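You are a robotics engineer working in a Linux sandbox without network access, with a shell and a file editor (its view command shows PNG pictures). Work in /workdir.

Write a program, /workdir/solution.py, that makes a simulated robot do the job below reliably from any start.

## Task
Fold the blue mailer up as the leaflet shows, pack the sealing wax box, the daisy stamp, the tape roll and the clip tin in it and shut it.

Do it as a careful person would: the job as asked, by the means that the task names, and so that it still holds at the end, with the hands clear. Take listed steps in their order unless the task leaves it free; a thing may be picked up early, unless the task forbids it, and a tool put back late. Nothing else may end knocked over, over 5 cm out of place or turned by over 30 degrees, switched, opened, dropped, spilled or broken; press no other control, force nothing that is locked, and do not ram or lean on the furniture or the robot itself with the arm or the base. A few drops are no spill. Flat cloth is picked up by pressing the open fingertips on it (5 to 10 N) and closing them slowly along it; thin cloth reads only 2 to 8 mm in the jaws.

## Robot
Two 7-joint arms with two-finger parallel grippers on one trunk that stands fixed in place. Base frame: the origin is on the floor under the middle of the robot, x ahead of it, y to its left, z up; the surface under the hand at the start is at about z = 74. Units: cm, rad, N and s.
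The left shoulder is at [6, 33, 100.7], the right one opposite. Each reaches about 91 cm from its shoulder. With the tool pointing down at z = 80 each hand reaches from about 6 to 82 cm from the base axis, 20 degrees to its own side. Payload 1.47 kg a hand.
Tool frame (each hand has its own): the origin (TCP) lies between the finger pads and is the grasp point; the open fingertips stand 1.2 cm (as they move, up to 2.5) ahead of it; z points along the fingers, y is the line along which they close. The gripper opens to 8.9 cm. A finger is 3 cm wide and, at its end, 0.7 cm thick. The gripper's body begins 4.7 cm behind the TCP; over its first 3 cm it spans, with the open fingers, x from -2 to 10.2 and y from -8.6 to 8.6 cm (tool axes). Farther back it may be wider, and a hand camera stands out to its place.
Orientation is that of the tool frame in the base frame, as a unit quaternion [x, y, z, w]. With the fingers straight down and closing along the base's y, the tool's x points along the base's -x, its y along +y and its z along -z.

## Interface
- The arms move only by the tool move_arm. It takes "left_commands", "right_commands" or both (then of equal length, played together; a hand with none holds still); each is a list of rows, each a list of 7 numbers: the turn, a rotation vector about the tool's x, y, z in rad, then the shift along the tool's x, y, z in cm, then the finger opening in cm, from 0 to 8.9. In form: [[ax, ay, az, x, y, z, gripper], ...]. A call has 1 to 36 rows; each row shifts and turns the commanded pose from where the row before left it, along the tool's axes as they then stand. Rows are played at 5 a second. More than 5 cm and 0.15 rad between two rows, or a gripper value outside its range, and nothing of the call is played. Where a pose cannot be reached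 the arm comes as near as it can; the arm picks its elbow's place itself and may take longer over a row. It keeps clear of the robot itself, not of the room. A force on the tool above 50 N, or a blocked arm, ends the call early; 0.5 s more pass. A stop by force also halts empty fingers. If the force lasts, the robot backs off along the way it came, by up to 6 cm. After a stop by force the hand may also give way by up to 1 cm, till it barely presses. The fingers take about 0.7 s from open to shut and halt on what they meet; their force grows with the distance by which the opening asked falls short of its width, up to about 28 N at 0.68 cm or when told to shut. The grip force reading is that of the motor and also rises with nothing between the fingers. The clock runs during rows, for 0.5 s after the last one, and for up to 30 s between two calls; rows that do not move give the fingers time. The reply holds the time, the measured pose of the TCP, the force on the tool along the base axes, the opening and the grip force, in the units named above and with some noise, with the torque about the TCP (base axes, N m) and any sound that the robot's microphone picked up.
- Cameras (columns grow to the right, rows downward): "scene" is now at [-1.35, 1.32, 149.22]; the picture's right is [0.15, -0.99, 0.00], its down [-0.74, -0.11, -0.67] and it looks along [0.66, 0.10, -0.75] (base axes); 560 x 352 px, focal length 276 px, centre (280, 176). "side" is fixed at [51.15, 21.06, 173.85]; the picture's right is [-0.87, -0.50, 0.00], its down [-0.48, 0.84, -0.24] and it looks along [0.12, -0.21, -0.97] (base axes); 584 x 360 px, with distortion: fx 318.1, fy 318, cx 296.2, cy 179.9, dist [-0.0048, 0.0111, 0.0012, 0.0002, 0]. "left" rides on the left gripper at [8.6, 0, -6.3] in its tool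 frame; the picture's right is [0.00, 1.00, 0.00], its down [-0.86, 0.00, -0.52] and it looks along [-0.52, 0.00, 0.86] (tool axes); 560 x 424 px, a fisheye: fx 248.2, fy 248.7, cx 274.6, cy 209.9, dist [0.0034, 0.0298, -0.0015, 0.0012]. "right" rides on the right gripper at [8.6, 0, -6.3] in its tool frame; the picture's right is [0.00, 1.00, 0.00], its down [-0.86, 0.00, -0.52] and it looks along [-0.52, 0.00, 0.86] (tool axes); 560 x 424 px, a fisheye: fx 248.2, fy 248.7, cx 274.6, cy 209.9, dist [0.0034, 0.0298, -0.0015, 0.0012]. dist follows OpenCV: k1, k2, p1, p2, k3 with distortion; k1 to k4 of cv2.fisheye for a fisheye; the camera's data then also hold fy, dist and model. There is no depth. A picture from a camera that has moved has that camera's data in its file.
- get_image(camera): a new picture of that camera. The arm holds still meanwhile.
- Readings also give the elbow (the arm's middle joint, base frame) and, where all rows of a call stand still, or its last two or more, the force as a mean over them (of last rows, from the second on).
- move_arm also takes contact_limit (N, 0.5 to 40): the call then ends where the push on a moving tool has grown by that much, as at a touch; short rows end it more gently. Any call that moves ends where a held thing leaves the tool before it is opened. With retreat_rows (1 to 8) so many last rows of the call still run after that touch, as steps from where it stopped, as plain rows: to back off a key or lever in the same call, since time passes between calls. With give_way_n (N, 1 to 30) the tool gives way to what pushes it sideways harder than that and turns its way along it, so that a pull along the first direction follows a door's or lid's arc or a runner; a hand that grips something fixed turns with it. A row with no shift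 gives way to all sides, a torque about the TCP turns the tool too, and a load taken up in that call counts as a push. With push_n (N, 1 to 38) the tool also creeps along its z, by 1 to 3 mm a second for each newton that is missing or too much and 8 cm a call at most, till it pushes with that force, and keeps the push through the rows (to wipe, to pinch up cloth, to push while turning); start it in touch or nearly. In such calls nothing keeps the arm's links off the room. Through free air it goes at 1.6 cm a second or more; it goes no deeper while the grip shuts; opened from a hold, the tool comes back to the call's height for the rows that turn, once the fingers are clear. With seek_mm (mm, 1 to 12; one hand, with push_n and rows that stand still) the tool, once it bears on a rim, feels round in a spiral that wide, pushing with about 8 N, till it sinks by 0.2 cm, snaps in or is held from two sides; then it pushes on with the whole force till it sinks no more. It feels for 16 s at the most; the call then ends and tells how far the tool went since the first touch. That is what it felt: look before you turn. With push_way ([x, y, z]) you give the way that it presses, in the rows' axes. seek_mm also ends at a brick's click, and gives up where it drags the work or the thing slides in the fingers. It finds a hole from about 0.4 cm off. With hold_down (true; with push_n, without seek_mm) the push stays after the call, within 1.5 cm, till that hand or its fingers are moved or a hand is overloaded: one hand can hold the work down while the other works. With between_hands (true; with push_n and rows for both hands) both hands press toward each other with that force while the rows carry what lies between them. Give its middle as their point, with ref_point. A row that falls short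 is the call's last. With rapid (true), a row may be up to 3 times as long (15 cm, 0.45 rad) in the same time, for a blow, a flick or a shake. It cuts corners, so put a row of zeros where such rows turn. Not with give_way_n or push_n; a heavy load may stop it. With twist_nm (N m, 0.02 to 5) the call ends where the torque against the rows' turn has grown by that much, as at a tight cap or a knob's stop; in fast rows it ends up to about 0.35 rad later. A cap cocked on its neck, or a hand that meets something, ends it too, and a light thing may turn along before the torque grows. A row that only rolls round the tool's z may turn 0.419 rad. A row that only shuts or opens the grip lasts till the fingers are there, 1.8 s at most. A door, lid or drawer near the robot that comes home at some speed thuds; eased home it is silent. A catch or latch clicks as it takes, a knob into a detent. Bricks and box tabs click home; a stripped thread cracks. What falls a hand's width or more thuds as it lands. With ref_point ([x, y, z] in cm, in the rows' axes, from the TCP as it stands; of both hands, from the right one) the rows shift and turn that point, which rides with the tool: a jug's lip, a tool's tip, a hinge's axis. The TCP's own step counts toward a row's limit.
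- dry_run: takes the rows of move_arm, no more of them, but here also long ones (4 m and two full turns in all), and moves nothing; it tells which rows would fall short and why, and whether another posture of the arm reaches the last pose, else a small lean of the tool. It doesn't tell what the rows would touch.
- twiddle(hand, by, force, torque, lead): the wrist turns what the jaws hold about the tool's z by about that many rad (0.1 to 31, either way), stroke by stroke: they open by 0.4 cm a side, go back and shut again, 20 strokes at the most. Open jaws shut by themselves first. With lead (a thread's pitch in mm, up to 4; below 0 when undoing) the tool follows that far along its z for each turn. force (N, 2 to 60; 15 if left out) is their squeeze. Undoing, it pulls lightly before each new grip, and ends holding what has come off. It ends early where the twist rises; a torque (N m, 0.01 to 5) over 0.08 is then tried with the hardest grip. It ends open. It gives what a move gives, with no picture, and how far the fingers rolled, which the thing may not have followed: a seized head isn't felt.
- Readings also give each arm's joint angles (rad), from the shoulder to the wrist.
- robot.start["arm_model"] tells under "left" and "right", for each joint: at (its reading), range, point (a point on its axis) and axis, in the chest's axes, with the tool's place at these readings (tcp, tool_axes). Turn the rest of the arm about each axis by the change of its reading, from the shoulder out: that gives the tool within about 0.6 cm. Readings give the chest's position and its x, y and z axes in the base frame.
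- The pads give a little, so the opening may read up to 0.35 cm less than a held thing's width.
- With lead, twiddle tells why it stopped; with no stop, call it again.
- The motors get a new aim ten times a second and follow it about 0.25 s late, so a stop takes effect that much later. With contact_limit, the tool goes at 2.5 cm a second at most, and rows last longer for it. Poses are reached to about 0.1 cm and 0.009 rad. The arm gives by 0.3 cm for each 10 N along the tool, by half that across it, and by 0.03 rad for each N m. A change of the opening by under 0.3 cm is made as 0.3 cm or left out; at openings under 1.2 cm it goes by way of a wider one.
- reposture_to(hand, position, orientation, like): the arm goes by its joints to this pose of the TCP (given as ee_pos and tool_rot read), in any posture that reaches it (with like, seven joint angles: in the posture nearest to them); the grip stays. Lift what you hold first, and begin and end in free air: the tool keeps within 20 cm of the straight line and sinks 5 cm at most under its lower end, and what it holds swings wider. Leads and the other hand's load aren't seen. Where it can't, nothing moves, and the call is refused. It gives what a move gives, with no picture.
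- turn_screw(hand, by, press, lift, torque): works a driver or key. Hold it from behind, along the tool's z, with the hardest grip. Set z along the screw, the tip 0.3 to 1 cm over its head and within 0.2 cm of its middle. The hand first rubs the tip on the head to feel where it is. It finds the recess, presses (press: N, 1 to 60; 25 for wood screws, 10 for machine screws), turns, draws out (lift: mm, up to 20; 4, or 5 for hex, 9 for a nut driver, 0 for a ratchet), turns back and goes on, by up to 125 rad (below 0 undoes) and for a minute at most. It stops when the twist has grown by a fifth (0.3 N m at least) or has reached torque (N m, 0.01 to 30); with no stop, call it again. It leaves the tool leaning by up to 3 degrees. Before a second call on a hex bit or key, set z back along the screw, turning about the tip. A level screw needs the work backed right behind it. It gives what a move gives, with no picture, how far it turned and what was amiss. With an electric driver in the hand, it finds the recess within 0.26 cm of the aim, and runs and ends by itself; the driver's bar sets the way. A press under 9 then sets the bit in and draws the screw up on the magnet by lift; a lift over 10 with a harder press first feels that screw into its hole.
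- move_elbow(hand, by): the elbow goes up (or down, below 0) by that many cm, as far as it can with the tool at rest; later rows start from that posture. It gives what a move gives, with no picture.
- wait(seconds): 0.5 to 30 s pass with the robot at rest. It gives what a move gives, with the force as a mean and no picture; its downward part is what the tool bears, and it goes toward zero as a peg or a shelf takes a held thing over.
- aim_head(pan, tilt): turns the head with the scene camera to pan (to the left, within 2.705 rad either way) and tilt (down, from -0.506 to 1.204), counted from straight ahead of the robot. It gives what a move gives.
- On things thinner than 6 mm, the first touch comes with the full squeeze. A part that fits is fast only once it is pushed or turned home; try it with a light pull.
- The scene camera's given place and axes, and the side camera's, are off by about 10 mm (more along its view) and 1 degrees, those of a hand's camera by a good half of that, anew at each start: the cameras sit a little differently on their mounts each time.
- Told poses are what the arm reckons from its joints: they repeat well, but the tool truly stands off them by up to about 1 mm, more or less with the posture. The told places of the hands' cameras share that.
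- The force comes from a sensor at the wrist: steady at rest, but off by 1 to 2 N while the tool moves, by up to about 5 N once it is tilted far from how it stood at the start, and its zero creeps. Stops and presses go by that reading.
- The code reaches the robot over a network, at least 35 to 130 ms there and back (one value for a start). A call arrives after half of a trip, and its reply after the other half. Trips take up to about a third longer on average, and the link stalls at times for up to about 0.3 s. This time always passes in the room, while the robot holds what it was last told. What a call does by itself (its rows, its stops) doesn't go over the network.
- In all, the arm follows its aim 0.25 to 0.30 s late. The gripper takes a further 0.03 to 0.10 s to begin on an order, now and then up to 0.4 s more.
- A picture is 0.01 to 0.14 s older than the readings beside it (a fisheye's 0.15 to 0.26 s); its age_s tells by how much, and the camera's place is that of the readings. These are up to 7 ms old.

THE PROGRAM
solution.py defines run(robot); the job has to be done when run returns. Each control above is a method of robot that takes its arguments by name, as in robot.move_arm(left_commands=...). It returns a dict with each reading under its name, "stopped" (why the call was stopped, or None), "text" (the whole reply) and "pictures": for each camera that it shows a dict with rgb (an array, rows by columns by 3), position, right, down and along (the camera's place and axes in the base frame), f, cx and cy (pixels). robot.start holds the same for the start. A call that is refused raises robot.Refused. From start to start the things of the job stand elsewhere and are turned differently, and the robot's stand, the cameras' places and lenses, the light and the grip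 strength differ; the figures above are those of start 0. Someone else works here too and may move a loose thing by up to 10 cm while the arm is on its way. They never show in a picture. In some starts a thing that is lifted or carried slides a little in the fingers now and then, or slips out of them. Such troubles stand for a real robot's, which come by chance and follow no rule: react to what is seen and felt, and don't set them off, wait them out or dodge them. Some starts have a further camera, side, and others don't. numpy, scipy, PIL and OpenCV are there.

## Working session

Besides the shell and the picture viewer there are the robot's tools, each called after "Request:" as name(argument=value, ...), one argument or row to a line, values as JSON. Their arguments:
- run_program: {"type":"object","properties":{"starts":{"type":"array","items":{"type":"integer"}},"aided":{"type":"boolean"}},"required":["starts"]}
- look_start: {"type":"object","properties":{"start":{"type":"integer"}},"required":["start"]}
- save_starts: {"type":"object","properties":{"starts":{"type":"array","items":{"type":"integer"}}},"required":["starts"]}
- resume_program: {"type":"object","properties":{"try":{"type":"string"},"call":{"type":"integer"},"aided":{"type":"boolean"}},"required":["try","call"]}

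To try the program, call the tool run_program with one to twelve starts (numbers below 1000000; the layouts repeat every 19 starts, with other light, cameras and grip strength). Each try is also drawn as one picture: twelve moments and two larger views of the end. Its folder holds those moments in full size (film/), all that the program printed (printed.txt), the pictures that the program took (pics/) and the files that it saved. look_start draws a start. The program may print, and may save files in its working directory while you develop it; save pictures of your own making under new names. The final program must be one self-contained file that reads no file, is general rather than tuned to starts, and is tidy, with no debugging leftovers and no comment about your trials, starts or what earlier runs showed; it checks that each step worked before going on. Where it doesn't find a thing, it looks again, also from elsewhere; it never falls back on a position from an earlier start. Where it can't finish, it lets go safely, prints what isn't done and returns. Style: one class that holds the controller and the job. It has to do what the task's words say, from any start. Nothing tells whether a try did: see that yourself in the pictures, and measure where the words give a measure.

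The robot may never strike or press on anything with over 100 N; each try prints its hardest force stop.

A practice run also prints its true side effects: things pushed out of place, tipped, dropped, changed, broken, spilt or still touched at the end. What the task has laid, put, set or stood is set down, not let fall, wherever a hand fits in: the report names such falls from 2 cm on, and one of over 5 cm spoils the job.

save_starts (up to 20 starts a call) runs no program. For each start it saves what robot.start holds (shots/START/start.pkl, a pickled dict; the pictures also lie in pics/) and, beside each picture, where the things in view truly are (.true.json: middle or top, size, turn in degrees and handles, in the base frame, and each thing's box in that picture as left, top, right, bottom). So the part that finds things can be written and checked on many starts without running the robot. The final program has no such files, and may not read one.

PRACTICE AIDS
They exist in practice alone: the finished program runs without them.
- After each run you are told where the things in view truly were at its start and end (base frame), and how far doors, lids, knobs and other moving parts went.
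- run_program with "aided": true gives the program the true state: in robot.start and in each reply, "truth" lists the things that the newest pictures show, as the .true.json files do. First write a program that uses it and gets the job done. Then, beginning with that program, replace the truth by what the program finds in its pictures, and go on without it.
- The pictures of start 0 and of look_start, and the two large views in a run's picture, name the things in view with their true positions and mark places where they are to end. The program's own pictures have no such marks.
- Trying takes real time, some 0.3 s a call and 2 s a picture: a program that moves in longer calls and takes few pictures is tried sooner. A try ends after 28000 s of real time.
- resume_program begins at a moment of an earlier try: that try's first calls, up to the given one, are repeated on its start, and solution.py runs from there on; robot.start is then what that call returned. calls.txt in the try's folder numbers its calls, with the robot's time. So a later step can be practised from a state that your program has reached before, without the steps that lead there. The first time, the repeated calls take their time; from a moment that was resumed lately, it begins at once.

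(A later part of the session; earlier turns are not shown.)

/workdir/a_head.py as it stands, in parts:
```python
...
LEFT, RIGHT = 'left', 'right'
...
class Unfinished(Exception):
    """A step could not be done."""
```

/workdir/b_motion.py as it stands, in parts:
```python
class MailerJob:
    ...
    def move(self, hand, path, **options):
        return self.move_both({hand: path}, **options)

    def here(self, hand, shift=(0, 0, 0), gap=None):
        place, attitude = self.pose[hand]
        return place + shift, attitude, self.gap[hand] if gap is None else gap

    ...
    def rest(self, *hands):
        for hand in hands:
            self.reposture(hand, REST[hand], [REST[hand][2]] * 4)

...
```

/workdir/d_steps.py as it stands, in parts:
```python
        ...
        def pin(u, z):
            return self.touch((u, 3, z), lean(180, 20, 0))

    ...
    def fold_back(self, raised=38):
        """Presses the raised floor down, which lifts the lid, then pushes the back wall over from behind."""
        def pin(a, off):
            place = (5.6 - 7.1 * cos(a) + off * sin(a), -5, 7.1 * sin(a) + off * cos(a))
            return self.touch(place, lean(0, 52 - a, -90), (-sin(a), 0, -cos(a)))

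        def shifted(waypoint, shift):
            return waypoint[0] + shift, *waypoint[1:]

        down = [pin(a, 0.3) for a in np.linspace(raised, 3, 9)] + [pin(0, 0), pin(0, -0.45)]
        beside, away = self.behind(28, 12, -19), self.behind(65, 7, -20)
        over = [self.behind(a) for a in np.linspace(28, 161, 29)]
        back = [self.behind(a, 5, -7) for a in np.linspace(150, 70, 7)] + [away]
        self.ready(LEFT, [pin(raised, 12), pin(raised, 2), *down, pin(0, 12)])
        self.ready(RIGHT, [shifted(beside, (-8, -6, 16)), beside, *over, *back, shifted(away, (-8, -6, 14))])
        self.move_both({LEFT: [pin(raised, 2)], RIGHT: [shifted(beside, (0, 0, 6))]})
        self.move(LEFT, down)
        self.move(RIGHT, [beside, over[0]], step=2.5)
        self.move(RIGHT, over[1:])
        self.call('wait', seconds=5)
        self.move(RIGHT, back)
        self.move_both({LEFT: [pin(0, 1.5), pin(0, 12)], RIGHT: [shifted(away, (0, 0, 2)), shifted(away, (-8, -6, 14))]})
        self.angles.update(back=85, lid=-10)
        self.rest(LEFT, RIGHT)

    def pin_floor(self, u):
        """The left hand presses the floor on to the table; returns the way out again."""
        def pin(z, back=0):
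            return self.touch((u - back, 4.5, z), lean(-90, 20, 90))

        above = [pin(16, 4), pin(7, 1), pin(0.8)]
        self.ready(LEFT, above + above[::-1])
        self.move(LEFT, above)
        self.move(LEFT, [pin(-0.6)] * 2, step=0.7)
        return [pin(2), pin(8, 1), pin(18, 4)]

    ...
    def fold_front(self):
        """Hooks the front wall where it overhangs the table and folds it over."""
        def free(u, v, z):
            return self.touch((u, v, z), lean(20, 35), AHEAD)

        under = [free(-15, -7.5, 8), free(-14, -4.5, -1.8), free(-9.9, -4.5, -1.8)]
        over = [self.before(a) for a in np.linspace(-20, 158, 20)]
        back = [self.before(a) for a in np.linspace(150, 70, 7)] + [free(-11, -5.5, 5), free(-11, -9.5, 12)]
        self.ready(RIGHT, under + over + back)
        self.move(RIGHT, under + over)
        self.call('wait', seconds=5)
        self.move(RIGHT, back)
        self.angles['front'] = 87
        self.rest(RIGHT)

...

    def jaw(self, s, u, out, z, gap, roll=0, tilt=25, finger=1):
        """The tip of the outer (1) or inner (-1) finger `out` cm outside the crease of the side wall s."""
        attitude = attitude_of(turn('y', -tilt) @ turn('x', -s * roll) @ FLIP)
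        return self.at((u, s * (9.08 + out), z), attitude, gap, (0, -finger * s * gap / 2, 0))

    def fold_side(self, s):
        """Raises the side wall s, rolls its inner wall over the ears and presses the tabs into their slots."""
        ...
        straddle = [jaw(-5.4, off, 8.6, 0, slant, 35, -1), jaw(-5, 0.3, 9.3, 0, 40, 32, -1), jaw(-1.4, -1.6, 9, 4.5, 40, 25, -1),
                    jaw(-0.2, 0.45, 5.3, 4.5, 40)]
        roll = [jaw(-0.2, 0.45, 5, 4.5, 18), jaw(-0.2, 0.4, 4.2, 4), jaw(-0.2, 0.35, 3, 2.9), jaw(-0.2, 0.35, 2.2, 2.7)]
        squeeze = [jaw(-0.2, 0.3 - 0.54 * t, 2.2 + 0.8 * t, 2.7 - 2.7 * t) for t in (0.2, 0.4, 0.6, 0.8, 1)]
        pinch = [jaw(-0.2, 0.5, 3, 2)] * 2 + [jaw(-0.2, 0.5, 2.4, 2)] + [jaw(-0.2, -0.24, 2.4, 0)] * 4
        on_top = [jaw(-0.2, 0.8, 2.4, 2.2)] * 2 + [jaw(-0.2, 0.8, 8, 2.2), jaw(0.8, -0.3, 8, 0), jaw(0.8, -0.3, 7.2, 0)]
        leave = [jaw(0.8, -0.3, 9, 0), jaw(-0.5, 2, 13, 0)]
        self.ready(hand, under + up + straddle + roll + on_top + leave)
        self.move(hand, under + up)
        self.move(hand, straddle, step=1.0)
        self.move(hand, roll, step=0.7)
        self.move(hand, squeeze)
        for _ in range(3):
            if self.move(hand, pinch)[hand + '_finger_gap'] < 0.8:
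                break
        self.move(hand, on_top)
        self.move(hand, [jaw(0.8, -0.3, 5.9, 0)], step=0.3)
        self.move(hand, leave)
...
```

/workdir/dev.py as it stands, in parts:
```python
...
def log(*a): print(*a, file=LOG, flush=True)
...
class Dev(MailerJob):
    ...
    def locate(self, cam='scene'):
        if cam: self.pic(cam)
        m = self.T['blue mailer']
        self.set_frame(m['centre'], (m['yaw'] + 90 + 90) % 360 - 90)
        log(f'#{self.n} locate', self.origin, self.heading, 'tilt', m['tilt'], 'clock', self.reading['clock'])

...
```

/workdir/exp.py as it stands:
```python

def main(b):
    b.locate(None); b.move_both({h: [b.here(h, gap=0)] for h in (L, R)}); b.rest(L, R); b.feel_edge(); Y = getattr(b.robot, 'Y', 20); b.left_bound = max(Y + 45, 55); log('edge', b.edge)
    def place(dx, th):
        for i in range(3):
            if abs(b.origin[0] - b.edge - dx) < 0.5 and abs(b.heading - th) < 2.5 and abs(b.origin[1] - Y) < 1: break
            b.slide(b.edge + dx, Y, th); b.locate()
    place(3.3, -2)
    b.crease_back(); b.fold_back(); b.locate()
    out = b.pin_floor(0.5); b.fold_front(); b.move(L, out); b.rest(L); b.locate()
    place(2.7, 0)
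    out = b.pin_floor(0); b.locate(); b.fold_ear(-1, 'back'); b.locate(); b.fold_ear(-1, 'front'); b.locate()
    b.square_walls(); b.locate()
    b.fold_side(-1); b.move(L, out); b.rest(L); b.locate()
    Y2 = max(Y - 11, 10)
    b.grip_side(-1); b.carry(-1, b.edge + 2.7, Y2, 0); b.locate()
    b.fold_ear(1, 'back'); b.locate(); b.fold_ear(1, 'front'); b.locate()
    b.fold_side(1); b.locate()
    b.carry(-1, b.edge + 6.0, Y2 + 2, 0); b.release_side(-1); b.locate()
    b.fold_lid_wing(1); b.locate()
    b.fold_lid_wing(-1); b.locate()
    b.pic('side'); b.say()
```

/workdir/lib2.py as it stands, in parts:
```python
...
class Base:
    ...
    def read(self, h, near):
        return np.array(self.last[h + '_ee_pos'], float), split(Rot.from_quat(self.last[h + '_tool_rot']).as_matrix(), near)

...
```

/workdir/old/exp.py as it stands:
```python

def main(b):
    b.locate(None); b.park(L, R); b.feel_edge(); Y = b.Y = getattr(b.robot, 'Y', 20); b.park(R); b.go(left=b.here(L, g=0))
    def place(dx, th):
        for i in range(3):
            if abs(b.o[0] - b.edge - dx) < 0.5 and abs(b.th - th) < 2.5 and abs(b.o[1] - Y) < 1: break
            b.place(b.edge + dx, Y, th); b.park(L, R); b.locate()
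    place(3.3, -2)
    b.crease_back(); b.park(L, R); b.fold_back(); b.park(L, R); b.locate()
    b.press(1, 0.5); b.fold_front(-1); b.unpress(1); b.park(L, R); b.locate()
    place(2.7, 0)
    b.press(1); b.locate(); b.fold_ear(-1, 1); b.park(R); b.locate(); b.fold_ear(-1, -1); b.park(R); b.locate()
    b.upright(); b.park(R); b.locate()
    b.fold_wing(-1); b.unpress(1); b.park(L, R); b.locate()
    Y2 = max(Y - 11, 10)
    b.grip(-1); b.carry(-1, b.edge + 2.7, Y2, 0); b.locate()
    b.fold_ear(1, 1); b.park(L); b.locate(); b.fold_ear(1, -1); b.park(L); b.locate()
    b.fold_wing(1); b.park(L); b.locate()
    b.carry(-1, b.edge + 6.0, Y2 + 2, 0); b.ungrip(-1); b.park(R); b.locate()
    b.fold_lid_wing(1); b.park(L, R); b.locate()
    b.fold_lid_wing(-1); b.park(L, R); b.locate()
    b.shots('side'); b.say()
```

Request:
run_program(
  starts=[12],
  aided=true,
)

```text
start 12: the program crashed; ended at 19 s after 7 calls; force stops 0; side effects: none; picture: runs/032_start12/film.png
truly, at the start (base frame, cm): blue mailer middle [59.0, 17.5, 74.1], turned -72.0 degrees; sealing wax box middle [56.3, -18.9, 75.4], turned 168.0 degrees; blue mailer inside top [59.4, 17.7, 74.2], turned -72.0 degrees; daisy stamp middle [67.8, -12.3, 75.5], turned 75.0 degrees; tape roll middle [66.7, -20.3, 75.4], turned 82.0 degrees; clip tin middle [56.9, -10.9, 75.4], turned 97.0 degrees; gift tray middle [61.3, -15.5, 74.6], turned 82.0 degrees; blue mailer front wall middle [51.0, 14.9, 74.1], turned to 0.0 degrees (shut 90.0, open 0.0); blue mailer left front ear middle [47.6, 25.7, 74.1], turned to -0.0 degrees (shut 90.0, open 0.0); blue mailer right front ear middle [54.6, 4.2, 74.1], turned to -0.0 degrees (shut 90.0, open 0.0); blue mailer left outer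 wall middle [55.3, 28.9, 74.1], turned to -0.0 degrees (shut 90.0, open 0.0); blue mailer right inner wall middle [64.6, 0.4, 74.1], turned to 0.0 degrees (shut 90.0, open 0.0); blue mailer left wall top middle [54.3, 31.8, 74.1], turned to 0.0 degrees (shut 90.0, open 0.0); blue mailer right wall top middle [63.7, 3.3, 74.1], turned to 0.0 degrees (shut 90.0, open 0.0); blue mailer right outer wall middle [62.7, 6.2, 74.1], turned to -0.0 degrees (shut 90.0, open 0.0); blue mailer left inner wall middle [53.4, 34.7, 74.1], turned to 0.0 degrees (shut 90.0, open 0.0)
truly, at the end (base frame, cm): blue mailer middle [59.0, 17.5, 74.1], turned -72.0 degrees; sealing wax box middle [56.3, -18.9, 75.4], turned 168.0 degrees; blue mailer inside top [59.4, 17.7, 74.2], turned -72.0 degrees; daisy stamp middle [67.8, -12.3, 75.5], turned 75.0 degrees; tape roll middle [66.7, -20.3, 75.4], turned 82.0 degrees; clip tin middle [56.9, -10.9, 75.4], turned 97.0 degrees; blue mailer left inner wall middle [53.4, 34.7, 74.1], turned to 0.0 degrees (shut 90.0, open 0.0); blue mailer left front ear middle [47.6, 25.7, 74.1], turned to -0.0 degrees (shut 90.0, open 0.0); blue mailer left wall top middle [54.3, 31.8, 74.1], turned to 0.0 degrees (shut 90.0, open 0.0); blue mailer left outer wall middle [55.3, 28.9, 74.1], turned to -0.0 degrees (shut 90.0, open 0.0); blue mailer right front ear middle [54.6, 4.2, 74.1], turned to -0.0 degrees (shut 90.0, open 0.0); gift tray middle [61.3, -15.5, 74.6], turned 82.0 degrees; blue mailer right inner wall middle [64.6, 0.4, 74.1], turned to 0.0 degrees (shut 90.0, open 0.0); blue mailer right wall top middle [63.7, 3.3, 74.1], turned to 0.0 degrees (shut 90.0, open 0.0); blue mailer left back ear middle [63.4, 30.9, 74.1], turned to 0.0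 degrees (shut 90.0, open 0.0); blue mailer right outer wall middle [62.7, 6.2, 74.1], turned to -0.0 degrees (shut 90.0, open 0.0)
truly, parts that move: blue mailer front wall turns from 90 (shut) to 0 (open) degrees: 0 at the start, 0 to 0 on the way, 0 at the end; blue mailer left front ear turns from 90 (shut) to 0 (open) degrees: -0 at the start, -0 to -0 on the way, -0 at the end; blue mailer right front ear turns from 90 (shut) to 0 (open) degrees: -0 at the start, -0 to -0 on the way, -0 at the end; blue mailer left outer wall turns from 90 (shut) to 0 (open) degrees: -0 at the start, -0 to -0 on the way, -0 at the end; blue mailer right inner wall turns from 90 (shut) to 0 (open) degrees: 0 at the start, 0 to 0 on the way, 0 at the end; blue mailer left wall top turns from 90 (shut) to 0 (open) degrees: 0 at the start, 0 to 0 on the way, 0 at the end; blue mailer right wall top turns from 90 (shut) to 0 (open) degrees: 0 at the start, 0 to 0 on the way, 0 at the end; blue mailer right outer wall turns from 90 (shut) to 0 (open) degrees: -0 at the start, -0 to -0 on the way, -0 at the end
Traceback (most recent call last):
  File "solution.py", line 587, in run
    try: main(b)
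         ~~~~^^^
  File "solution.py", line 592, in main
    b.locate(None); b.move_both({h: [b.here(h, gap=0)] for h in (L, R)}); b.rest(L, R); b.feel_edge(); Y = getattr(b.robot, 'Y', 20); b.left_bound = max(Y + 45, 55); log('edge', b.edge)
                                                                                                                                                         ~~^~~~
TypeError: unsupported operand type(s) for +: 'function' and 'int'
```

```bash
cd /workdir && sed -i "s/getattr(b.robot, 'Y', 20)/vars(b.robot).get('Y', 20)/" exp.py && ./mk
```

```text
(no output)
```

Request:
run_program(
  starts=[12],
  aided=true,
)

```text
start 12: the program ran to its end; ended at 216 s after 85 calls; force stops 1, the hardest at 50 N; side effects: mailer is still touched; picture: runs/033_start12/film.png
truly, at the start (base frame, cm): blue mailer middle [59.0, 17.5, 74.1], turned -72.0 degrees; sealing wax box middle [56.3, -18.9, 75.4], turned 168.0 degrees; blue mailer inside top [59.4, 17.7, 74.2], turned -72.0 degrees; daisy stamp middle [67.8, -12.3, 75.5], turned 75.0 degrees; tape roll middle [66.7, -20.3, 75.4], turned 82.0 degrees; clip tin middle [56.9, -10.9, 75.4], turned 97.0 degrees; gift tray middle [61.3, -15.5, 74.6], turned 82.0 degrees; blue mailer front wall middle [51.0, 14.9, 74.1], turned to 0.0 degrees (shut 90.0, open 0.0); blue mailer left front ear middle [47.6, 25.7, 74.1], turned to -0.0 degrees (shut 90.0, open 0.0); blue mailer right front ear middle [54.6, 4.2, 74.1], turned to -0.0 degrees (shut 90.0, open 0.0); blue mailer left outer wall middle [55.3, 28.9, 74.1], turned to -0.0 degrees (shut 90.0, open 0.0); blue mailer right inner wall middle [64.6, 0.4, 74.1], turned to 0.0 degrees (shut 90.0,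 open 0.0); blue mailer left wall top middle [54.3, 31.8, 74.1], turned to 0.0 degrees (shut 90.0, open 0.0); blue mailer right wall top middle [63.7, 3.3, 74.1], turned to 0.0 degrees (shut 90.0, open 0.0); blue mailer right outer wall middle [62.7, 6.2, 74.1], turned to -0.0 degrees (shut 90.0, open 0.0); blue mailer left inner wall middle [53.4, 34.7, 74.1], turned to 0.0 degrees (shut 90.0, open 0.0)
truly, at the end (base frame, cm): blue mailer middle [51.5, 20.3, 74.1], turned -85.0 degrees; sealing wax box middle [56.3, -18.9, 75.4], turned 168.0 degrees; blue mailer inside top [51.9, 20.4, 74.2], turned -85.0 degrees; daisy stamp middle [67.8, -12.3, 75.5], turned 75.0 degrees; tape roll middle [66.7, -20.3, 75.4], turned 82.0 degrees; clip tin middle [56.9, -10.9, 75.4], turned 97.0 degrees; blue mailer front wall middle [45.7, 19.8, 76.9], turned to 85.0 degrees (shut 90.0, open 0.0); blue mailer right front ear middle [48.9, 11.2, 77.0], turned to 89.6 degrees (shut 90.0, open 0.0); blue mailer back wall middle [57.3, 20.9, 76.9], turned to 84.4 degrees (shut 90.0, open 0.0); blue mailer right outer wall middle [52.5, 8.4, 74.1], turned to 0.0 degrees (shut 90.0, open 0.0); blue mailer right wall top middle [52.8, 5.4, 74.1], turned to 0.3 degrees (shut 90.0, open 0.0); blue mailer left outer wall middle [50.4, 32.2, 74.1], turned to 0.2 degrees (shut 90.0, open 0.0); blue mailer right inner wall middle [53.1, 2.3, 74.1], turned to 0.2 degrees (shut 90.0, open 0.0); blue mailer left front ear middle [44.5, 31.1, 76.8], turned to -4.8 degrees (shut 90.0, open 0.0); blue mailer left back ear middle [56.9, 32.1, 76.7], turned to -12.8 degrees (shut 90.0, open 0.0); blue mailer left wall top middle [50.2, 35.3, 74.1], turned to 0.2 degrees (shut 90.0, open 0.0)
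truly, parts that move: blue mailer front wall turns from 90 (shut) to 0 (open) degrees: 0 at the start, 0 to 145.4 on the way, 85 at the end; blue mailer left front ear turns from 90 (shut) to 0 (open) degrees: -0 at the start, -17.2 to -0 on the way, -4.8 at the end; blue mailer right front ear turns from 90 (shut) to 0 (open) degrees: -0 at the start, -17.2 to 156.9 on the way, 89.6 at the end; blue mailer left outer wall turns from 90 (shut) to 0 (open) degrees: -0 at the start, -0 to 0.5 on the way, 0.2 at the end; blue mailer right inner wall turns from 90 (shut) to 0 (open) degrees: 0 at the start, 0 to 0.2 on the way, 0.2 at the end; blue mailer left wall top turns from 90 (shut) to 0 (open) degrees: 0 at the start, 0 to 0.2 on the way, 0.2 at the end; blue mailer right wall top turns from 90 (shut) to 0 (open) degrees: 0 at the start, 0 to 0.4 on the way, 0.3 at the end; blue mailer right outer wall turns from 90 (shut) to 0 (open) degrees: -0 at the start, -0.7 to 0.5 on the way, 0 at the end
```

```bash
cd /workdir && ./lg | cut -c1-200
```

```text
== /workdir/runs/033_start12
#0 locate [59.  17.5 74. ] 18.0 tilt 0 clock 0.0
#1 main: L[-22.4 3.0 31.2] F[-0.0 -0.1 0.0] R[-26.6 -28.7 27.9] F[-0.0 -0.1 0.1] | [0.0 0.0 0.1] y0 t0 
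#4 feel_edge: R[-27.3 -22.1 -1.4] F[0.2 0.3 0.0] | [0.0 0.0 0.1] y0 t0 
#5 feel_edge: R[-20.8 -24.2 -1.5] F[-0.8 0.2 0.2] | [0.0 0.0 0.1] y0 t0 
   !! stopped in row 16 (right hand): the force on the tool changed by as much as was asked; the commanded pose now lies on the row's line, as far along as the tool got []
#6 feel_edge: R[-22.8 -23.6 16.6] F[0.2 0.0 0.1] | [0.0 0.0 0.1] y0 t0 
edge 47.79
#8 slide ready l [-0.1 0.1 0.1 2.2 0.2 0.8 -1.7] off 0.1 cost [0.0 0.0 0.0 0.0 0.0 0.0 0.2 0.2] 
#9 slide ready r [0.1 0.6 0.5 1.7 0.3 0.5 -1.4] off 0.0 cost [0.0 0.0 0.0 0.0 0.0 0.0 0.2 0.3] 
#10 slide: L[4.5 9.6 1.1] F[-0.1 0.6 -0.1] R[15.8 -13.4 1.7] F[-1.0 0.7 0.2] | [9.9 -2.0 0.1] y24 t0 
#11 slide: L[4.6 9.6 0.5] F[-1.8 0.3 6.7] R[15.9 -13.4 1.0] F[-2.1 -0.5 6.4] | [10.0 -1.8 0.1] y24 t0 
#12 slide: L[0.3 12.8 12.3] F[0.2 0.7 0.3] R[-0.0 -12.7 12.8] F[-0.9 1.1 0.4] | [1.5 -0.2 0.1] y5 t0 
#15 locate [50.8 20.2 74. ] -1.0 tilt 0 clock 37.4
#16 crease_back ready l [0.0 0.7 0.2 1.4 -0.1 1.4 0.2] off 0.0 cost [0.0 0.0 0.0 0.0 0.0 0.0 0.2 0.2] 
#17 crease_back ready r [0.8 0.3 0.3 2.1 -1.3 0.5 1.8] off 0.0 cost [0.0 0.0 0.0 0.0 0.0 0.0 0.4 0.3] 
#18 crease_back: L[7.8 3.1 1.3] F[0.4 0.3 0.4] R[-15.4 -3.7 -2.6] F[-0.3 0.4 -0.2] | [0.0 0.0 0.1] y0 t0 
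#19 crease_back: L[8.0 3.1 0.7] F[-2.4 0.9 12.7] R[-11.2 -3.7 -2.6] F[-1.6 0.6 0.2] | [0.2 -0.1 0.1] y0 t0 
#20 crease_back: R[-17.4 -13.7 13.1] F[-0.5 0.6 -0.3] | [1.4 -0.2 3.4] y1 t36 back 36
#21 crease_back: L[2.9 3.1 18.5] F[0.5 0.4 0.7] | [1.4 -0.2 3.4] y1 t36 
#24 fold_back ready l [-0.7 0.4 1.1 2.0 -0.6 0.8 -0.8] off 0.0 cost [0.0 0.0 0.0 0.0 0.0 0.0 0.3 0.7] 
#25 fold_back ready r [0.0 0.4 0.1 1.9 1.4 1.2 -0.7] off 0.0 cost [0.0 0.0 0.0 0.0 0.0 0.0 0.3 0.3] 
#26 fold_back: L[1.6 -5.0 6.0] F[0.4 0.3 -0.2] R[17.6 -19.2 11.4] F[-1.4 1.6 0.3] | [1.4 -0.2 3.4] y1 t36 
#27 fold_back: L[-1.2 -5.1 0.8] F[-5.7 5.1 20.7] | [0.4 -0.3 0.1] y1 t0 back 33
#28 fold_back: R[17.6 -10.7 5.3] F[-1.3 1.7 0.6] | [0.3 -0.2 0.1] y2 t0 back 36
#29 fold_back: R[2.9 -5.1 3.1] F[2.6 -4.4 13.5] | [0.3 -0.2 0.1] y2 t0 Rback ear -22, lid -22, back 149
#30 wait:  | [0.3 -0.2 0.1] y2 t0 Rback ear -27, lid -26, back 150
#31 fold_back: R[10.0 -19.8 6.1] F[-1.2 1.7 0.6] | [0.3 -0.2 0.1] y2 t0 back 85, Rback ear -12, Rlid wing 2, lid -10
#32 fold_back: L[-1.3 -5.0 12.3] F[-0.3 0.5 -1.7] R[2.2 -26.2 20.0] F[-1.3 1.8 0.5] | [0.3 -0.2 0.1] y2 t0 
#35 locate [51.1 20.  74. ] 1.0 tilt 0 clock 95.3
#36 pin_floor ready l [-0.1 -0.1 0.2 2.3 0.5 1.0 1.4] off 0.0 cost [0.0 0.0 0.0 0.0 0.0 0.0 0.2 0.2] 
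#37 pin_floor: L[0.5 3.3 1.4] F[0.8 0.5 -0.1] | [0.0 0.0 0.1] y0 t0 Lback ear -13
#38 pin_floor: L[0.6 3.3 0.7] F[-5.0 2.2 14.9] | [0.1 -0.1 0.1] y0 t0 
#39 fold_front ready r [1.0 0.2 0.0 2.3 -1.3 0.4 1.8] off 0.0 cost [0.0 0.0 0.0 0.0 0.0 0.0 0.4 0.4] 
#40 fold_front: R[-3.1 -4.5 1.7] F[-6.0 -3.5 10.4] | [0.7 -0.1 0.1] y3 t0 front 145, back 83, Rfront ear -14, Lfront ear -14
#41 wait:  | [0.7 -0.1 0.1] y3 t0 Rfront ear -17, Lfront ear -17
#42 fold_front: R[-12.4 -9.5 11.0] F[-0.4 0.4 -0.4] | [0.7 -0.1 0.1] y3 t0 front 85, Lfront ear -5, Rfront ear -5
#44 main: L[-3.4 3.1 18.5] F[0.7 0.7 -0.3] | [0.6 -0.1 0.1] y3 t0 
#46 locate [51.7 19.9 74. ] 4.0 tilt 0 clock 128.5
#47 slide ready l [-0.1 -0.1 0.0 2.3 0.3 0.8 -1.8] off 0.1 cost [0.0 0.0 0.0 0.0 0.0 0.0 0.2 0.2] 
#48 slide ready r [0.0 0.3 0.7 2.1 0.5 0.3 -1.4] off 0.0 cost [0.0 0.0 0.0 0.0 0.0 0.0 0.3 0.3] 
#49 slide: L[0.5 12.6 1.1] F[0.4 0.2 -0.1] R[2.8 -12.9 1.6] F[-0.9 0.8 0.3] | [1.5 -0.1 0.1] y5 t0 
#50 slide: L[0.6 12.6 0.5] F[-2.7 0.2 9.1] R[2.8 -12.9 1.0] F[-3.6 -1.5 8.6] | [1.6 0.0 0.1] y5 t0 
#51 slide: L[0.2 12.7 12.2] F[0.4 0.6 0.1] R[0.2 -12.8 12.8] F[-0.7 1.1 0.3] | [0.5 0.1 0.1] y2 t0 
#54 locate [50.7 20.1 74. ] 1.0 tilt 0 clock 146.0
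#55 pin_floor ready l [-0.1 -0.1 0.2 2.3 0.5 1.0 1.4] off 0.0 cost [0.0 0.0 0.0 0.0 0.0 0.0 0.2 0.2] 
#56 pin_floor: L[-0.0 3.2 1.4] F[0.6 0.6 -0.1] | [0.0 0.0 0.1] y0 t0 
#57 pin_floor: L[0.1 3.2 0.7] F[-5.2 1.9 16.3] | [0.2 -0.1 0.1] y0 t0 
#58 locate [50.9 20.  74. ] 1.0 tilt 0 clock 152.6
#59 fold_ear ready r [0.3 0.9 0.1 1.2 0.9 1.3 0.1] off 0.0 cost [0.0 0.0 0.0 0.0 0.0 0.0 0.2 0.2] 
#60 fold_ear: R[2.7 -5.7 1.4] F[-1.3 1.1 0.7] | [0.3 0.3 0.1] y2 t0 Rback ear 146
#61 wait:  | [0.3 0.3 0.1] y2 t0 
#62 fold_ear: R[1.9 -13.1 18.5] F[-1.1 1.4 0.5] | [0.3 0.2 0.1] y2 t0 back 80, Rback ear 83
#64 locate [51.2 20.2 74. ] 3.0 tilt 0 clock 168.4
#65 fold_ear ready r [0.2 0.1 0.6 2.3 0.3 0.3 0.5] off 0.0 cost [0.0 0.0 0.0 0.0 0.0 0.0 0.2 0.2] 
#66 fold_ear: R[-2.9 -6.2 1.6] F[-0.2 0.4 0.3] | [0.0 0.0 0.1] y0 t0 Rfront ear 157, front 80
#67 wait:  | [0.0 0.0 0.1] y0 t0 
#68 fold_ear: R[-1.9 -12.9 18.3] F[-0.8 0.9 0.2] | [0.0 0.0 0.1] y0 t0 Rfront ear 90
#70 locate [51.2 20.2 74. ] 3.0 tilt 0 clock 184.5
#71 square_walls ready r [0.9 0.1 0.0 2.3 -1.1 0.3 1.6] off 0.1 cost [0.0 0.0 0.0 0.0 0.0 0.0 0.4 0.4] 
#72 square_walls: R[-8.0 -4.7 3.4] F[-0.3 0.4 -0.2] | [0.0 0.0 0.1] y0 t0 
#73 square_walls: R[-6.8 -4.7 3.6] F[-3.2 -0.4 0.4] | [0.0 0.0 0.1] y0 t0 front 92
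#74 square_walls: R[-12.2 -9.6 11.2] F[-0.4 0.6 0.0] | [0.0 0.0 0.1] y0 t0 front 85
#76 square_walls ready r [0.0 0.3 0.1 2.0 1.3 1.3 -0.7] off 0.0 cost [0.0 0.0 0.0 0.0 0.0 0.0 0.3 0.3] 
#77 square_walls: R[8.6 -7.4 5.5] F[-1.4 -0.0 -0.9] | [0.2 0.1 0.1] y1 t0 Rlid wing 9
#78 square_walls: R[7.5 -7.3 5.5] F[2.6 -7.4 2.5] | [0.2 0.1 0.1] y2 t0 Rlid wing 6, back 92, lid -18
#79 square_walls: R[2.0 -25.8 19.8] F[-1.2 1.9 0.4] | [0.3 0.2 0.1] y2 t0 back 85, lid -12
#81 locate [51.5 20.4 74. ] 5.0 tilt 0 clock 210.2
#82 fold_side ready r [2.1 0.5 -1.2 2.5 -0.1 0.1 1.0] off 0.0 cost [0.0 0.0 0.3 0.0 0.5 0.0 0.5 0.2] 
#83 fold_side: R[-6.0 -13.4 -3.0] F[-1.7 -0.3 -0.7] | [-0.0 -0.1 0.1] y0 t0 
   !! stopped in row 8 (right hand): the force on the tool passed its limit at 50 N (the readings are from after the stop); the commanded pose is now the measured one []
STOP an arm was stopped or fell short
#83 STOP: L[-0.2 3.1 0.7] F[-0.4 0.6 1.6] R[-6.0 -13.4 -3.0] F[-1.7 -0.3 -0.7] | [-0.0 -0.1 0.1] y0 t0 
```

```bash
cd /workdir && python3 - <<'E'
s=open('d_steps.py').read()
s=s.replace("self.move(LEFT, [pin(-0.6)] * 2, step=0.7)","self.move(LEFT, [pin(0.1), pin(-0.6, 0.45), pin(-0.6, 0.45)], step=0.7)")
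s=s.replace("np.linspace(-20, 158, 20)","np.linspace(-20, 166, 21)").replace("np.linspace(28, 161, 29)","np.linspace(28, 166, 29)")
s=s.replace("[pin(0, 0), pin(0, -0.45)]","[pin(0, 0), shifted(pin(0, -0.4), (-0.3, 0, 0))]")
s=s.replace("""        self.move(hand, under + up)
""","""        self.move(hand, under[:-1])
        if self.move(hand, under[-1:], step=0.7, contact_limit=6)['stopped']:
            raise Unfinished('the finger did not get under the side wall')
        self.move(hand, up)
""")
s=s.replace("""    def jaw(self""","""    def overhang(self, s):
        \"\"\"How far the side wall s sticks out over the table's edge where it is hooked.\"\"\"
        return self.edge - (self.origin + self.frame @ (-5.55, 13 * s, 0))[0]

    def jaw(self""")
open('d_steps.py','w').write(s)
e=open('exp.py').read()
e=e.replace("place(3.3, -2)","place(3.3, -5)")
e=e.replace("b.fold_front(); b.move(L, out); b.rest(L); b.locate()\n    place(2.7, 0)\n    out = b.pin_floor(0); b.locate(); ","b.fold_front(); b.locate()\n    ")
e=e.replace("    b.fold_side(-1); b.move(L, out);","""    for i in range(3):
        log('overhang', b.overhang(-1))
        if b.overhang(-1) > 2.2: break
        b.move(L, [b.here(L, (1.2 * (b.overhang(-1) - 2.6), 0, 0))], step=0.5); b.locate()
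    b.fold_side(-1); b.move(L, [b.here(L, d) for d in ((0, 0, 2.5), (-1, 0, 9), (-4, 0, 19))]);""")
open('exp.py','w').write(e)
E
./mk
```

```text
(no output)
```

Request:
run_program(
  starts=[12],
  aided=true,
)

```text
start 12: the program ran to its end; ended at 343 s after 138 calls; force stops 0; side effects: none; picture: runs/034_start12/film.png
truly, at the start (base frame, cm): blue mailer middle [59.0, 17.5, 74.1], turned -72.0 degrees; sealing wax box middle [56.3, -18.9, 75.4], turned 168.0 degrees; blue mailer inside top [59.4, 17.7, 74.2], turned -72.0 degrees; daisy stamp middle [67.8, -12.3, 75.5], turned 75.0 degrees; tape roll middle [66.7, -20.3, 75.4], turned 82.0 degrees; clip tin middle [56.9, -10.9, 75.4], turned 97.0 degrees; gift tray middle [61.3, -15.5, 74.6], turned 82.0 degrees; blue mailer front wall middle [51.0, 14.9, 74.1], turned to 0.0 degrees (shut 90.0, open 0.0); blue mailer left front ear middle [47.6, 25.7, 74.1], turned to -0.0 degrees (shut 90.0, open 0.0); blue mailer right front ear middle [54.6, 4.2, 74.1], turned to -0.0 degrees (shut 90.0, open 0.0); blue mailer left outer wall middle [55.3, 28.9, 74.1], turned to -0.0 degrees (shut 90.0, open 0.0); blue mailer right inner wall middle [64.6, 0.4, 74.1], turned to 0.0 degrees (shut 90.0, open 0.0); blue mailer left wall top middle [54.3, 31.8, 74.1], turned to 0.0 degrees (shut 90.0, open 0.0); blue mailer right wall top middle [63.7, 3.3, 74.1], turned to 0.0 degrees (shut 90.0, open 0.0); blue mailer right outer wall middle [62.7, 6.2, 74.1], turned to -0.0 degrees (shut 90.0, open 0.0); blue mailer left inner wall middle [53.4, 34.7, 74.1], turned to 0.0 degrees (shut 90.0, open 0.0)
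truly, at the end (base frame, cm): blue mailer middle [51.1, 18.6, 74.9], turned -97.0 degrees; sealing wax box middle [56.3, -18.9, 75.4], turned 168.0 degrees; blue mailer inside top [51.5, 18.6, 75.0], turned -97.0 degrees; daisy stamp middle [67.8, -12.3, 75.5], turned 75.0 degrees; tape roll middle [66.7, -20.3, 75.4], turned 82.0 degrees; clip tin middle [56.9, -10.9, 75.4], turned 97.0 degrees; blue mailer left front ear middle [48.5, 27.5, 78.8], turned to 89.2 degrees (shut 90.0, open 0.0); blue mailer right lid wing middle [60.3, 6.2, 84.1], turned to -1.3 degrees (shut 90.0, open 0.0); blue mailer left lid wing middle [62.6, 26.8, 86.1], turned to 0.0 degrees (shut 90.0, open 0.0); blue mailer right inner wall middle [49.3, 2.9, 77.6], turned to 58.1 degrees (shut 90.0, open 0.0); blue mailer left back ear middle [56.2, 26.7, 79.1], turned to 88.2 degrees (shut 90.0, open 0.0); blue mailer left outer wall middle [52.5, 30.4, 75.0], turned to -20.9 degrees (shut 90.0, open 0.0); blue mailer front wall middle [45.1, 19.1, 77.7], turned to 80.5 degrees (shut 90.0, open 0.0); blue mailer right wall top middle [49.4, 3.8, 74.8], turned to 12.5 degrees (shut 90.0, open 0.0); blue mailer left wall top middle [52.8, 33.3, 74.2], turned to 6.2 degrees (shut 90.0, open 0.0); blue mailer left inner wall middle [53.2, 36.3, 74.1], turned to 8.5 degrees (shut 90.0, open 0.0)
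truly, parts that move: blue mailer front wall turns from 90 (shut) to 0 (open) degrees: 0 at the start, 0 to 144.8 on the way, 80.5 at the end; blue mailer left front ear turns from 90 (shut) to 0 (open) degrees: -0 at the start, -14.2 to 157.3 on the way, 89.2 at the end; blue mailer right front ear turns from 90 (shut) to 0 (open) degrees: -0 at the start, -14.2 to 156.4 on the way, 75.5 at the end; blue mailer left outer wall turns from 90 (shut) to 0 (open) degrees: -0 at the start, -125 to 1.4 on the way, -20.9 at the end; blue mailer right inner wall turns from 90 (shut) to 0 (open) degrees: 0 at the start, 0 to 108.7 on the way, 58.1 at the end; blue mailer left wall top turns from 90 (shut) to 0 (open) degrees: 0 at the start, -1.9 to 17.7 on the way, 6.2 at the end; blue mailer right wall top turns from 90 (shut) to 0 (open) degrees: 0 at the start, -0.2 to 80.9 on the way, 12.5 at the end; blue mailer right outer wall turns from 90 (shut) to 0 (open) degrees: -0 at the start, -0 to 91.5 on the way, 11.7 at the end
```

```bash
cd /workdir && ./lg | cut -c1-200 | tail -n +14
```

```text
#15 locate [51.  20.1 74. ] -3.0 tilt 0 clock 37.3
#16 crease_back ready l [0.0 0.7 0.2 1.4 -0.1 1.4 0.2] off 0.0 cost [0.0 0.0 0.0 0.0 0.0 0.0 0.2 0.2] 
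#17 crease_back ready r [0.8 0.4 0.3 2.1 -1.3 0.5 1.8] off 0.0 cost [0.0 0.0 0.0 0.0 0.0 0.0 0.4 0.3] 
#18 crease_back: L[7.8 3.0 1.4] F[0.3 0.1 0.5] R[-15.3 -3.7 -2.6] F[-0.2 0.7 0.0] | [0.0 0.0 0.1] y0 t0 
#19 crease_back: L[8.0 2.9 0.7] F[-3.6 1.2 12.1] R[-11.1 -3.6 -2.6] F[-1.4 0.4 0.2] | [0.3 -0.1 0.2] y0 t1 
#20 crease_back: R[-17.3 -13.7 13.1] F[-0.0 0.9 -0.1] | [1.5 -0.2 3.4] y1 t36 back 36
#21 crease_back: L[2.7 3.0 18.6] F[0.9 -0.1 0.5] | [1.5 -0.2 3.4] y1 t36 
#24 fold_back ready l [-0.7 0.4 1.1 2.0 -0.6 0.8 -0.8] off 0.0 cost [0.0 0.0 0.1 0.0 0.0 0.0 0.3 0.9] 
#25 fold_back ready r [0.0 0.4 0.1 1.9 1.4 1.2 -0.7] off 0.0 cost [0.0 0.0 0.0 0.0 0.0 0.0 0.3 0.3] 
#26 fold_back: L[1.6 -5.0 6.0] F[0.2 0.3 -0.3] R[17.7 -19.2 11.3] F[-1.3 1.5 1.0] | [1.5 -0.2 3.4] y1 t36 
#27 fold_back: L[-1.1 -4.9 0.8] F[-1.0 3.3 17.8] | [0.4 -0.2 0.1] y1 t0 back 33
#28 fold_back: R[17.7 -10.7 5.3] F[-1.3 1.4 0.6] | [0.4 -0.2 0.1] y1 t0 back 35
#29 fold_back: R[2.9 -5.2 2.8] F[3.3 -6.0 16.8] | [0.4 -0.2 0.1] y1 t0 Rback ear -28, lid -27, back 152
#30 wait:  | [0.4 -0.2 0.1] y1 t0 
#31 fold_back: R[10.0 -19.9 5.9] F[-1.7 1.8 0.6] | [0.4 -0.2 0.1] y1 t0 back 86, Rback ear -13, lid -12
#32 fold_back: L[-1.3 -4.9 12.4] F[-0.1 0.5 -1.8] R[2.4 -26.4 19.9] F[-1.6 1.6 0.6] | [0.3 -0.2 0.1] y1 t0 
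#35 locate [51.3 19.9 74. ] -2.0 tilt 0 clock 95.2
#36 pin_floor ready l [-0.1 -0.1 0.1 2.3 0.4 1.0 1.3] off 0.0 cost [0.0 0.0 0.0 0.0 0.0 0.0 0.2 0.2] 
#37 pin_floor: L[0.4 3.1 1.3] F[0.8 0.4 -0.2] | [0.0 0.0 0.1] y0 t0 Lback ear -18
#38 pin_floor: L[0.5 3.1 0.7] F[0.7 0.8 12.0] | [0.0 0.0 0.1] y0 t0 
#39 fold_front ready r [1.1 0.3 0.0 2.3 -1.2 0.4 1.9] off 0.0 cost [0.0 0.0 0.0 0.0 0.0 0.0 0.4 0.4] 
#40 fold_front: R[-3.0 -4.4 2.0] F[-12.7 -9.5 23.1] | [0.4 0.2 0.1] y3 t0 front 144, back 84, Rfront ear -13, Lfront ear -13
#41 wait:  | [0.4 0.2 0.1] y3 t0 Rfront ear -14, Lfront ear -14
#42 fold_front: R[-12.4 -9.6 11.0] F[-0.4 0.4 -0.1] | [0.4 0.2 0.1] y3 t0 front 85, Lfront ear -0, Rfront ear -0
#44 locate [51.7 20.1 74. ] 1.0 tilt 0 clock 121.6
#45 fold_ear ready r [0.3 0.9 -0.0 1.1 0.9 1.3 0.1] off 0.0 cost [0.0 0.0 0.0 0.0 0.0 0.0 0.2 0.2] 
#46 fold_ear: R[2.7 -5.7 1.4] F[-1.3 0.9 0.6] | [-0.1 0.0 0.1] y0 t0 Rback ear 158, back 81
#47 wait:  | [-0.1 0.0 0.1] y0 t0 
#48 fold_ear: R[1.9 -13.0 18.5] F[-1.0 1.3 0.4] | [-0.1 0.0 0.1] y0 t0 back 79, Rback ear 90
#50 locate [51.6 20.1 74. ] 1.0 tilt 0 clock 138.2
#51 fold_ear ready r [0.4 0.1 0.5 2.3 0.3 0.3 0.6] off 0.0 cost [0.0 0.0 0.1 0.0 0.0 0.0 0.2 0.1] 
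#52 fold_ear: R[-2.8 -6.2 1.7] F[-0.3 0.6 0.3] | [0.0 0.0 0.1] y0 t0 Rfront ear 156, front 81
#53 wait:  | [0.0 0.0 0.1] y0 t0 front 79
#54 fold_ear: R[-1.9 -12.9 18.4] F[-0.4 0.9 0.2] | [0.0 0.0 0.1] y0 t0 Rfront ear 89
#56 locate [51.6 20.1 74. ] 1.0 tilt 0 clock 154.3
#57 square_walls ready r [1.1 0.2 -0.2 2.3 -1.1 0.3 1.6] off 0.1 cost [0.0 0.0 0.0 0.0 0.0 0.0 0.4 0.4] 
#58 square_walls: R[-8.0 -4.5 3.4] F[-0.4 0.5 -0.1] | [0.0 0.0 0.1] y0 t0 
#59 square_walls: R[-6.8 -4.5 3.5] F[-4.7 -1.3 1.1] | [0.0 0.0 0.1] y0 t0 front 92
#60 square_walls: R[-12.3 -9.6 11.1] F[-0.3 0.5 -0.2] | [0.0 0.0 0.1] y0 t0 front 85
#62 square_walls ready r [0.1 0.3 -0.0 2.0 1.3 1.3 -0.8] off 0.0 cost [0.0 0.0 0.0 0.0 0.0 0.0 0.3 0.3] 
#63 square_walls: R[8.6 -7.5 5.4] F[-1.6 -0.1 -1.2] | [0.1 -0.0 0.1] y1 t0 Rlid wing 2, back 84
#64 square_walls: R[7.4 -7.3 5.5] F[2.1 -6.5 2.6] | [0.1 0.2 0.1] y2 t0 back 91, lid -17
#65 square_walls: R[2.2 -26.0 19.8] F[-1.2 1.5 0.3] | [0.2 0.2 0.1] y2 t0 back 86, lid -12
#67 locate [51.8 20.3 74. ] 3.0 tilt 0 clock 177.8
overhang 0.8320264867296245
#68 main: L[-1.6 2.9 0.7] F[5.2 0.8 11.4] | [-1.7 -0.1 0.1] y0 t0 back 82
#69 locate [50.1 20.1 74. ] 3.0 tilt 0 clock 179.6
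overhang 2.532026486729613
#70 fold_side ready r [-0.2 0.3 1.1 2.4 -1.4 0.7 2.0] off 0.1 cost [0.0 0.0 1.1 0.0 0.0 0.0 0.4 0.3] 
#71 fold_side: R[-8.2 -13.3 -3.0] F[-0.8 0.5 -0.1] | [-0.1 0.0 0.1] y0 t0 
#72 fold_side: R[-5.6 -13.2 -3.0] F[-0.1 -0.1 -0.3] | [-0.1 0.0 0.1] y0 t0 
#73 fold_side: R[-5.6 -10.3 3.2] F[-0.4 -0.6 -0.4] | [0.2 -0.0 0.1] y3 t0 Router 88
#74 fold_side: R[-0.8 -7.9 6.6] F[-0.3 0.4 1.2] g4.44 | [0.2 -0.0 0.1] y3 t0 Rwall top 53, Rinner 13, Rfront ear 103, Router 92, Rback ear 98
#75 fold_side: R[-0.2 -8.2 2.2] F[-0.2 0.4 -0.1] g2.64 | [0.2 -0.0 0.1] y3 t0 Rfront ear 89, Rinner 76, Rwall top 81, Router 89, Rback ear 89
#76 fold_side: R[-0.3 -8.8 2.6] F[-1.7 2.2 -5.3] g0.76 | [0.1 0.1 0.3] y3 t1 Rinner 109, Rwall top 72
#77 fold_side: R[-0.2 -8.8 2.3] F[-2.3 0.1 1.5] g0.65 | [0.2 -0.0 0.1] y1 t0 
#78 fold_side: R[0.9 -8.8 7.2] F[-0.2 0.2 -0.2] | [0.2 -0.0 0.1] y1 t0 Rinner 64, Rwall top 46, Router 51, Rlid wing 1
#79 fold_side: R[0.9 -8.6 6.6] F[-1.6 0.9 9.9] | [0.2 -0.0 0.1] y1 t0 Rinner 68, Rwall top 48, Rback ear 93
#80 fold_side: R[-0.4 -11.1 13.0] F[-0.1 0.3 -0.2] | [0.2 -0.0 0.1] y1 t0 Rinner 59, Rwall top 43
#82 main: L[-4.7 3.1 18.9] F[1.1 0.3 0.0] | [0.1 -0.0 0.1] y1 t0 
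#84 locate [50.2 20.1 74. ] 4.0 tilt 0 clock 212.9
#85 grip_side ready r [1.2 0.4 -0.4 1.9 -0.3 0.6 1.0] off 0.0 cost [0.0 0.0 0.0 0.0 0.0 0.0 0.2 0.2] 
#86 grip_side: R[0.1 -8.7 3.4] F[0.2 -0.2 10.3] g0.2 | [0.1 6.5 1.9] y0 t9 Rinner 87, Rwall top 6, Rfront ear 60, Router 5, Rback ear 68, back 80
#87 carry: R[-0.1 -8.1 3.4] F[-0.6 4.1 10.8] g0.2 | [-0.2 7.3 0.1] y0 t0 Rwall top -0, Router -0, Rfront ear 71, Rback ear 72
#88 locate [50.3 17.3 74. ] 0.0 tilt 0 clock 221.0
#89 fold_ear ready l [-0.2 0.9 -0.2 1.2 0.7 1.7 -0.3] off 0.0 cost [0.0 0.0 0.0 0.0 0.0 0.0 0.3 0.2] 
#90 fold_ear: L[2.8 5.8 1.4] F[0.7 1.8 -1.1] | [0.0 -0.1 0.1] y0 t0 Lback ear 156, Rinner 89, back 82
#91 wait:  | [0.0 -0.1 0.1] y0 t0 
#92 fold_ear: L[2.0 13.0 18.3] F[1.0 1.5 -1.1] | [0.0 -0.1 0.1] y0 t0 back 80, Lback ear 88
#94 locate [50.3 17.2 74. ] 0.0 tilt 0 clock 237.4
#95 fold_ear ready l [-0.2 -0.5 0.1 2.7 0.7 0.8 -0.6] off 0.0 cost [0.0 0.4 0.0 0.0 0.0 0.0 0.2 0.1] 
#96 fold_ear: L[-2.8 6.2 1.7] F[0.9 0.9 -0.5] | [0.1 -0.1 0.1] y0 t0 Lfront ear 157, front 81
#97 wait:  | [0.1 -0.1 0.1] y0 t0 
#98 fold_ear: L[-2.0 12.9 18.3] F[0.7 1.0 -0.6] | [0.1 -0.1 0.1] y0 t0 front 79, Lfront ear 90
#100 locate [50.4 17.1 74. ] 0.0 tilt 0 clock 251.8
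#101 fold_side ready l [0.8 -1.4 -1.7 2.8 -1.1 0.6 -0.1] off 0.0 cost [0.0 0.5 0.2 1.3 0.0 0.0 1.9 0.4] 
#102 fold_side: L[-8.2 13.2 -3.1] F[0.5 1.5 -1.2] | [0.0 0.0 0.1] y0 t0 
#103 fold_side: L[-5.6 13.1 -3.1] F[0.8 1.2 -1.2] | [0.0 0.0 0.1] y0 t0 
#104 fold_side: L[-5.7 9.7 3.1] F[0.1 1.5 -1.4] | [0.0 -0.4 2.6] y0 t16 Router 16
#105 fold_side: L[-0.6 8.4 7.0] F[-3.6 11.6 5.5] g4.49 | [2.3 -2.7 5.5] y-8 t36 Router 36, Louter -2, Rback ear 73
#106 fold_side: L[-0.4 8.0 2.2] F[-4.4 2.2 1.1] g2.64 | [2.2 -4.4 7.4] y-8 t53 Rinner 87, Rfront ear 82, Router 53, Linner 46, Rback ear 82, Lwall top 18, Louter -125
#107 fold_side: L[-0.4 8.8 3.0] F[-3.9 1.4 -0.4] | [2.0 -4.7 7.6] y-7 t56 Router 56, Linner 38, Lwall top 10, Louter -114
#108 fold_side: L[-0.3 8.7 2.4] F[-3.4 1.2 -0.3] | [2.0 -4.6 7.5] y-7 t55 Louter -118
#109 fold_side: L[0.6 8.7 7.2] F[-4.7 1.4 -0.7] | [2.3 -5.7 9.7] y-10 t63 Rinner 86, Rwall top 16, Router 47, Linner 25, Lwall top 4, Louter -100
#110 fold_side: L[0.6 8.7 5.8] F[-4.6 1.6 -0.4] | [2.3 -5.4 9.2] y-10 t61 Rwall top 12, Router 50, Linner 31, Lwall top 6, Louter -107
#111 fold_side: L[-0.6 11.0 12.9] F[-2.8 -0.1 -1.5] | [1.6 -5.1 9.7] y-6 t57 Rinner 88, Rfront ear 78, Rwall top 20, Router 37, Linner -4, Lwall top -2, Louter -40
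#113 locate [50.6 16.8 74. ] 0.0 tilt 5 clock 280.3
#114 carry: R[-0.2 -8.7 3.2] F[-2.3 -1.6 8.6] g0.2 | [-0.1 6.5 1.0] y0 t6 Rinner 90, Rwall top 0, Router 6, Rfront ear 76
#115 release_side: R[-0.5 -9.8 13.0] F[0.2 0.3 -0.1] g2.48 | [-0.1 6.5 1.0] y0 t6 Rinner 58, Rwall top 12, Router 11
#117 locate [53.7 18.5 74. ] 0.0 tilt 6 clock 285.9
#118 fold_lid_wing ready r [0.6 0.7 -0.3 1.1 0.8 1.3 1.8] off 0.0 cost [0.0 0.0 0.0 0.0 0.0 0.0 0.2 0.2] 
#119 fold_lid_wing: R[7.6 -3.8 15.2] F[-0.9 1.3 0.2] | [0.0 0.0 1.0] y0 t6 back 74
#120 fold_lid_wing ready l [-0.3 0.7 0.1 1.1 0.6 1.7 -0.1] off 0.0 cost [0.0 0.0 0.0 0.0 0.0 0.0 0.2 0.1] 
#121 fold_lid_wing: L[4.1 4.3 11.6] F[0.7 1.0 -0.9] | [-0.4 -1.2 0.9] y-2 t5 Louter -20, Lwall top 6
#122 wait:  | [-0.4 -1.2 0.9] y-2 t5 
#123 fold_lid_wing: L[3.3 13.0 24.2] F[1.2 1.3 -0.9] | [-0.4 -1.2 0.9] y-2 t5 
#124 fold_lid_wing: R[8.6 -6.8 25.1] F[-0.7 1.3 0.3] g4.0 | [-0.4 -1.2 0.9] y-2 t5 
#127 locate [53.3 17.3 74. ] -2.0 tilt 5 clock 315.4
#128 fold_lid_wing ready l [-0.3 0.4 0.3 1.5 0.5 1.4 1.4] off 0.0 cost [0.0 0.0 0.0 0.0 0.0 0.0 0.2 0.2] 
#129 fold_lid_wing: L[7.6 3.7 15.1] F[0.9 0.9 -0.8] | [0.0 0.0 0.9] y0 t5 
#130 fold_lid_wing ready r [0.3 0.7 -0.1 1.3 0.8 1.3 0.2] off 0.0 cost [0.0 0.0 0.0 0.0 0.0 0.0 0.2 0.2] 
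#131 fold_lid_wing: R[4.2 -4.4 11.5] F[-1.1 1.1 0.5] | [-2.2 1.2 0.9] y-5 t5 Rlid wing -1, back 71
#132 wait:  | [-2.2 1.2 0.9] y-5 t5 
#133 fold_lid_wing: R[3.2 -13.1 24.1] F[-1.0 1.4 0.1] | [-2.2 1.2 0.9] y-5 t5 
#134 fold_lid_wing: L[8.5 6.8 25.1] F[0.9 1.0 -0.9] g4.0 | [-2.2 1.2 0.9] y-5 t5 
#137 locate [51.1 18.6 74. ] -7.0 tilt 5 clock 342.3
#138 : L[-11.2 16.1 27.6] F[0.7 0.2 -0.1] g4.0 R[-2.9 -27.1 27.6] F[0.2 0.0 0.0] | [0.0 0.0 0.9] y0 t5 Linner 8
```

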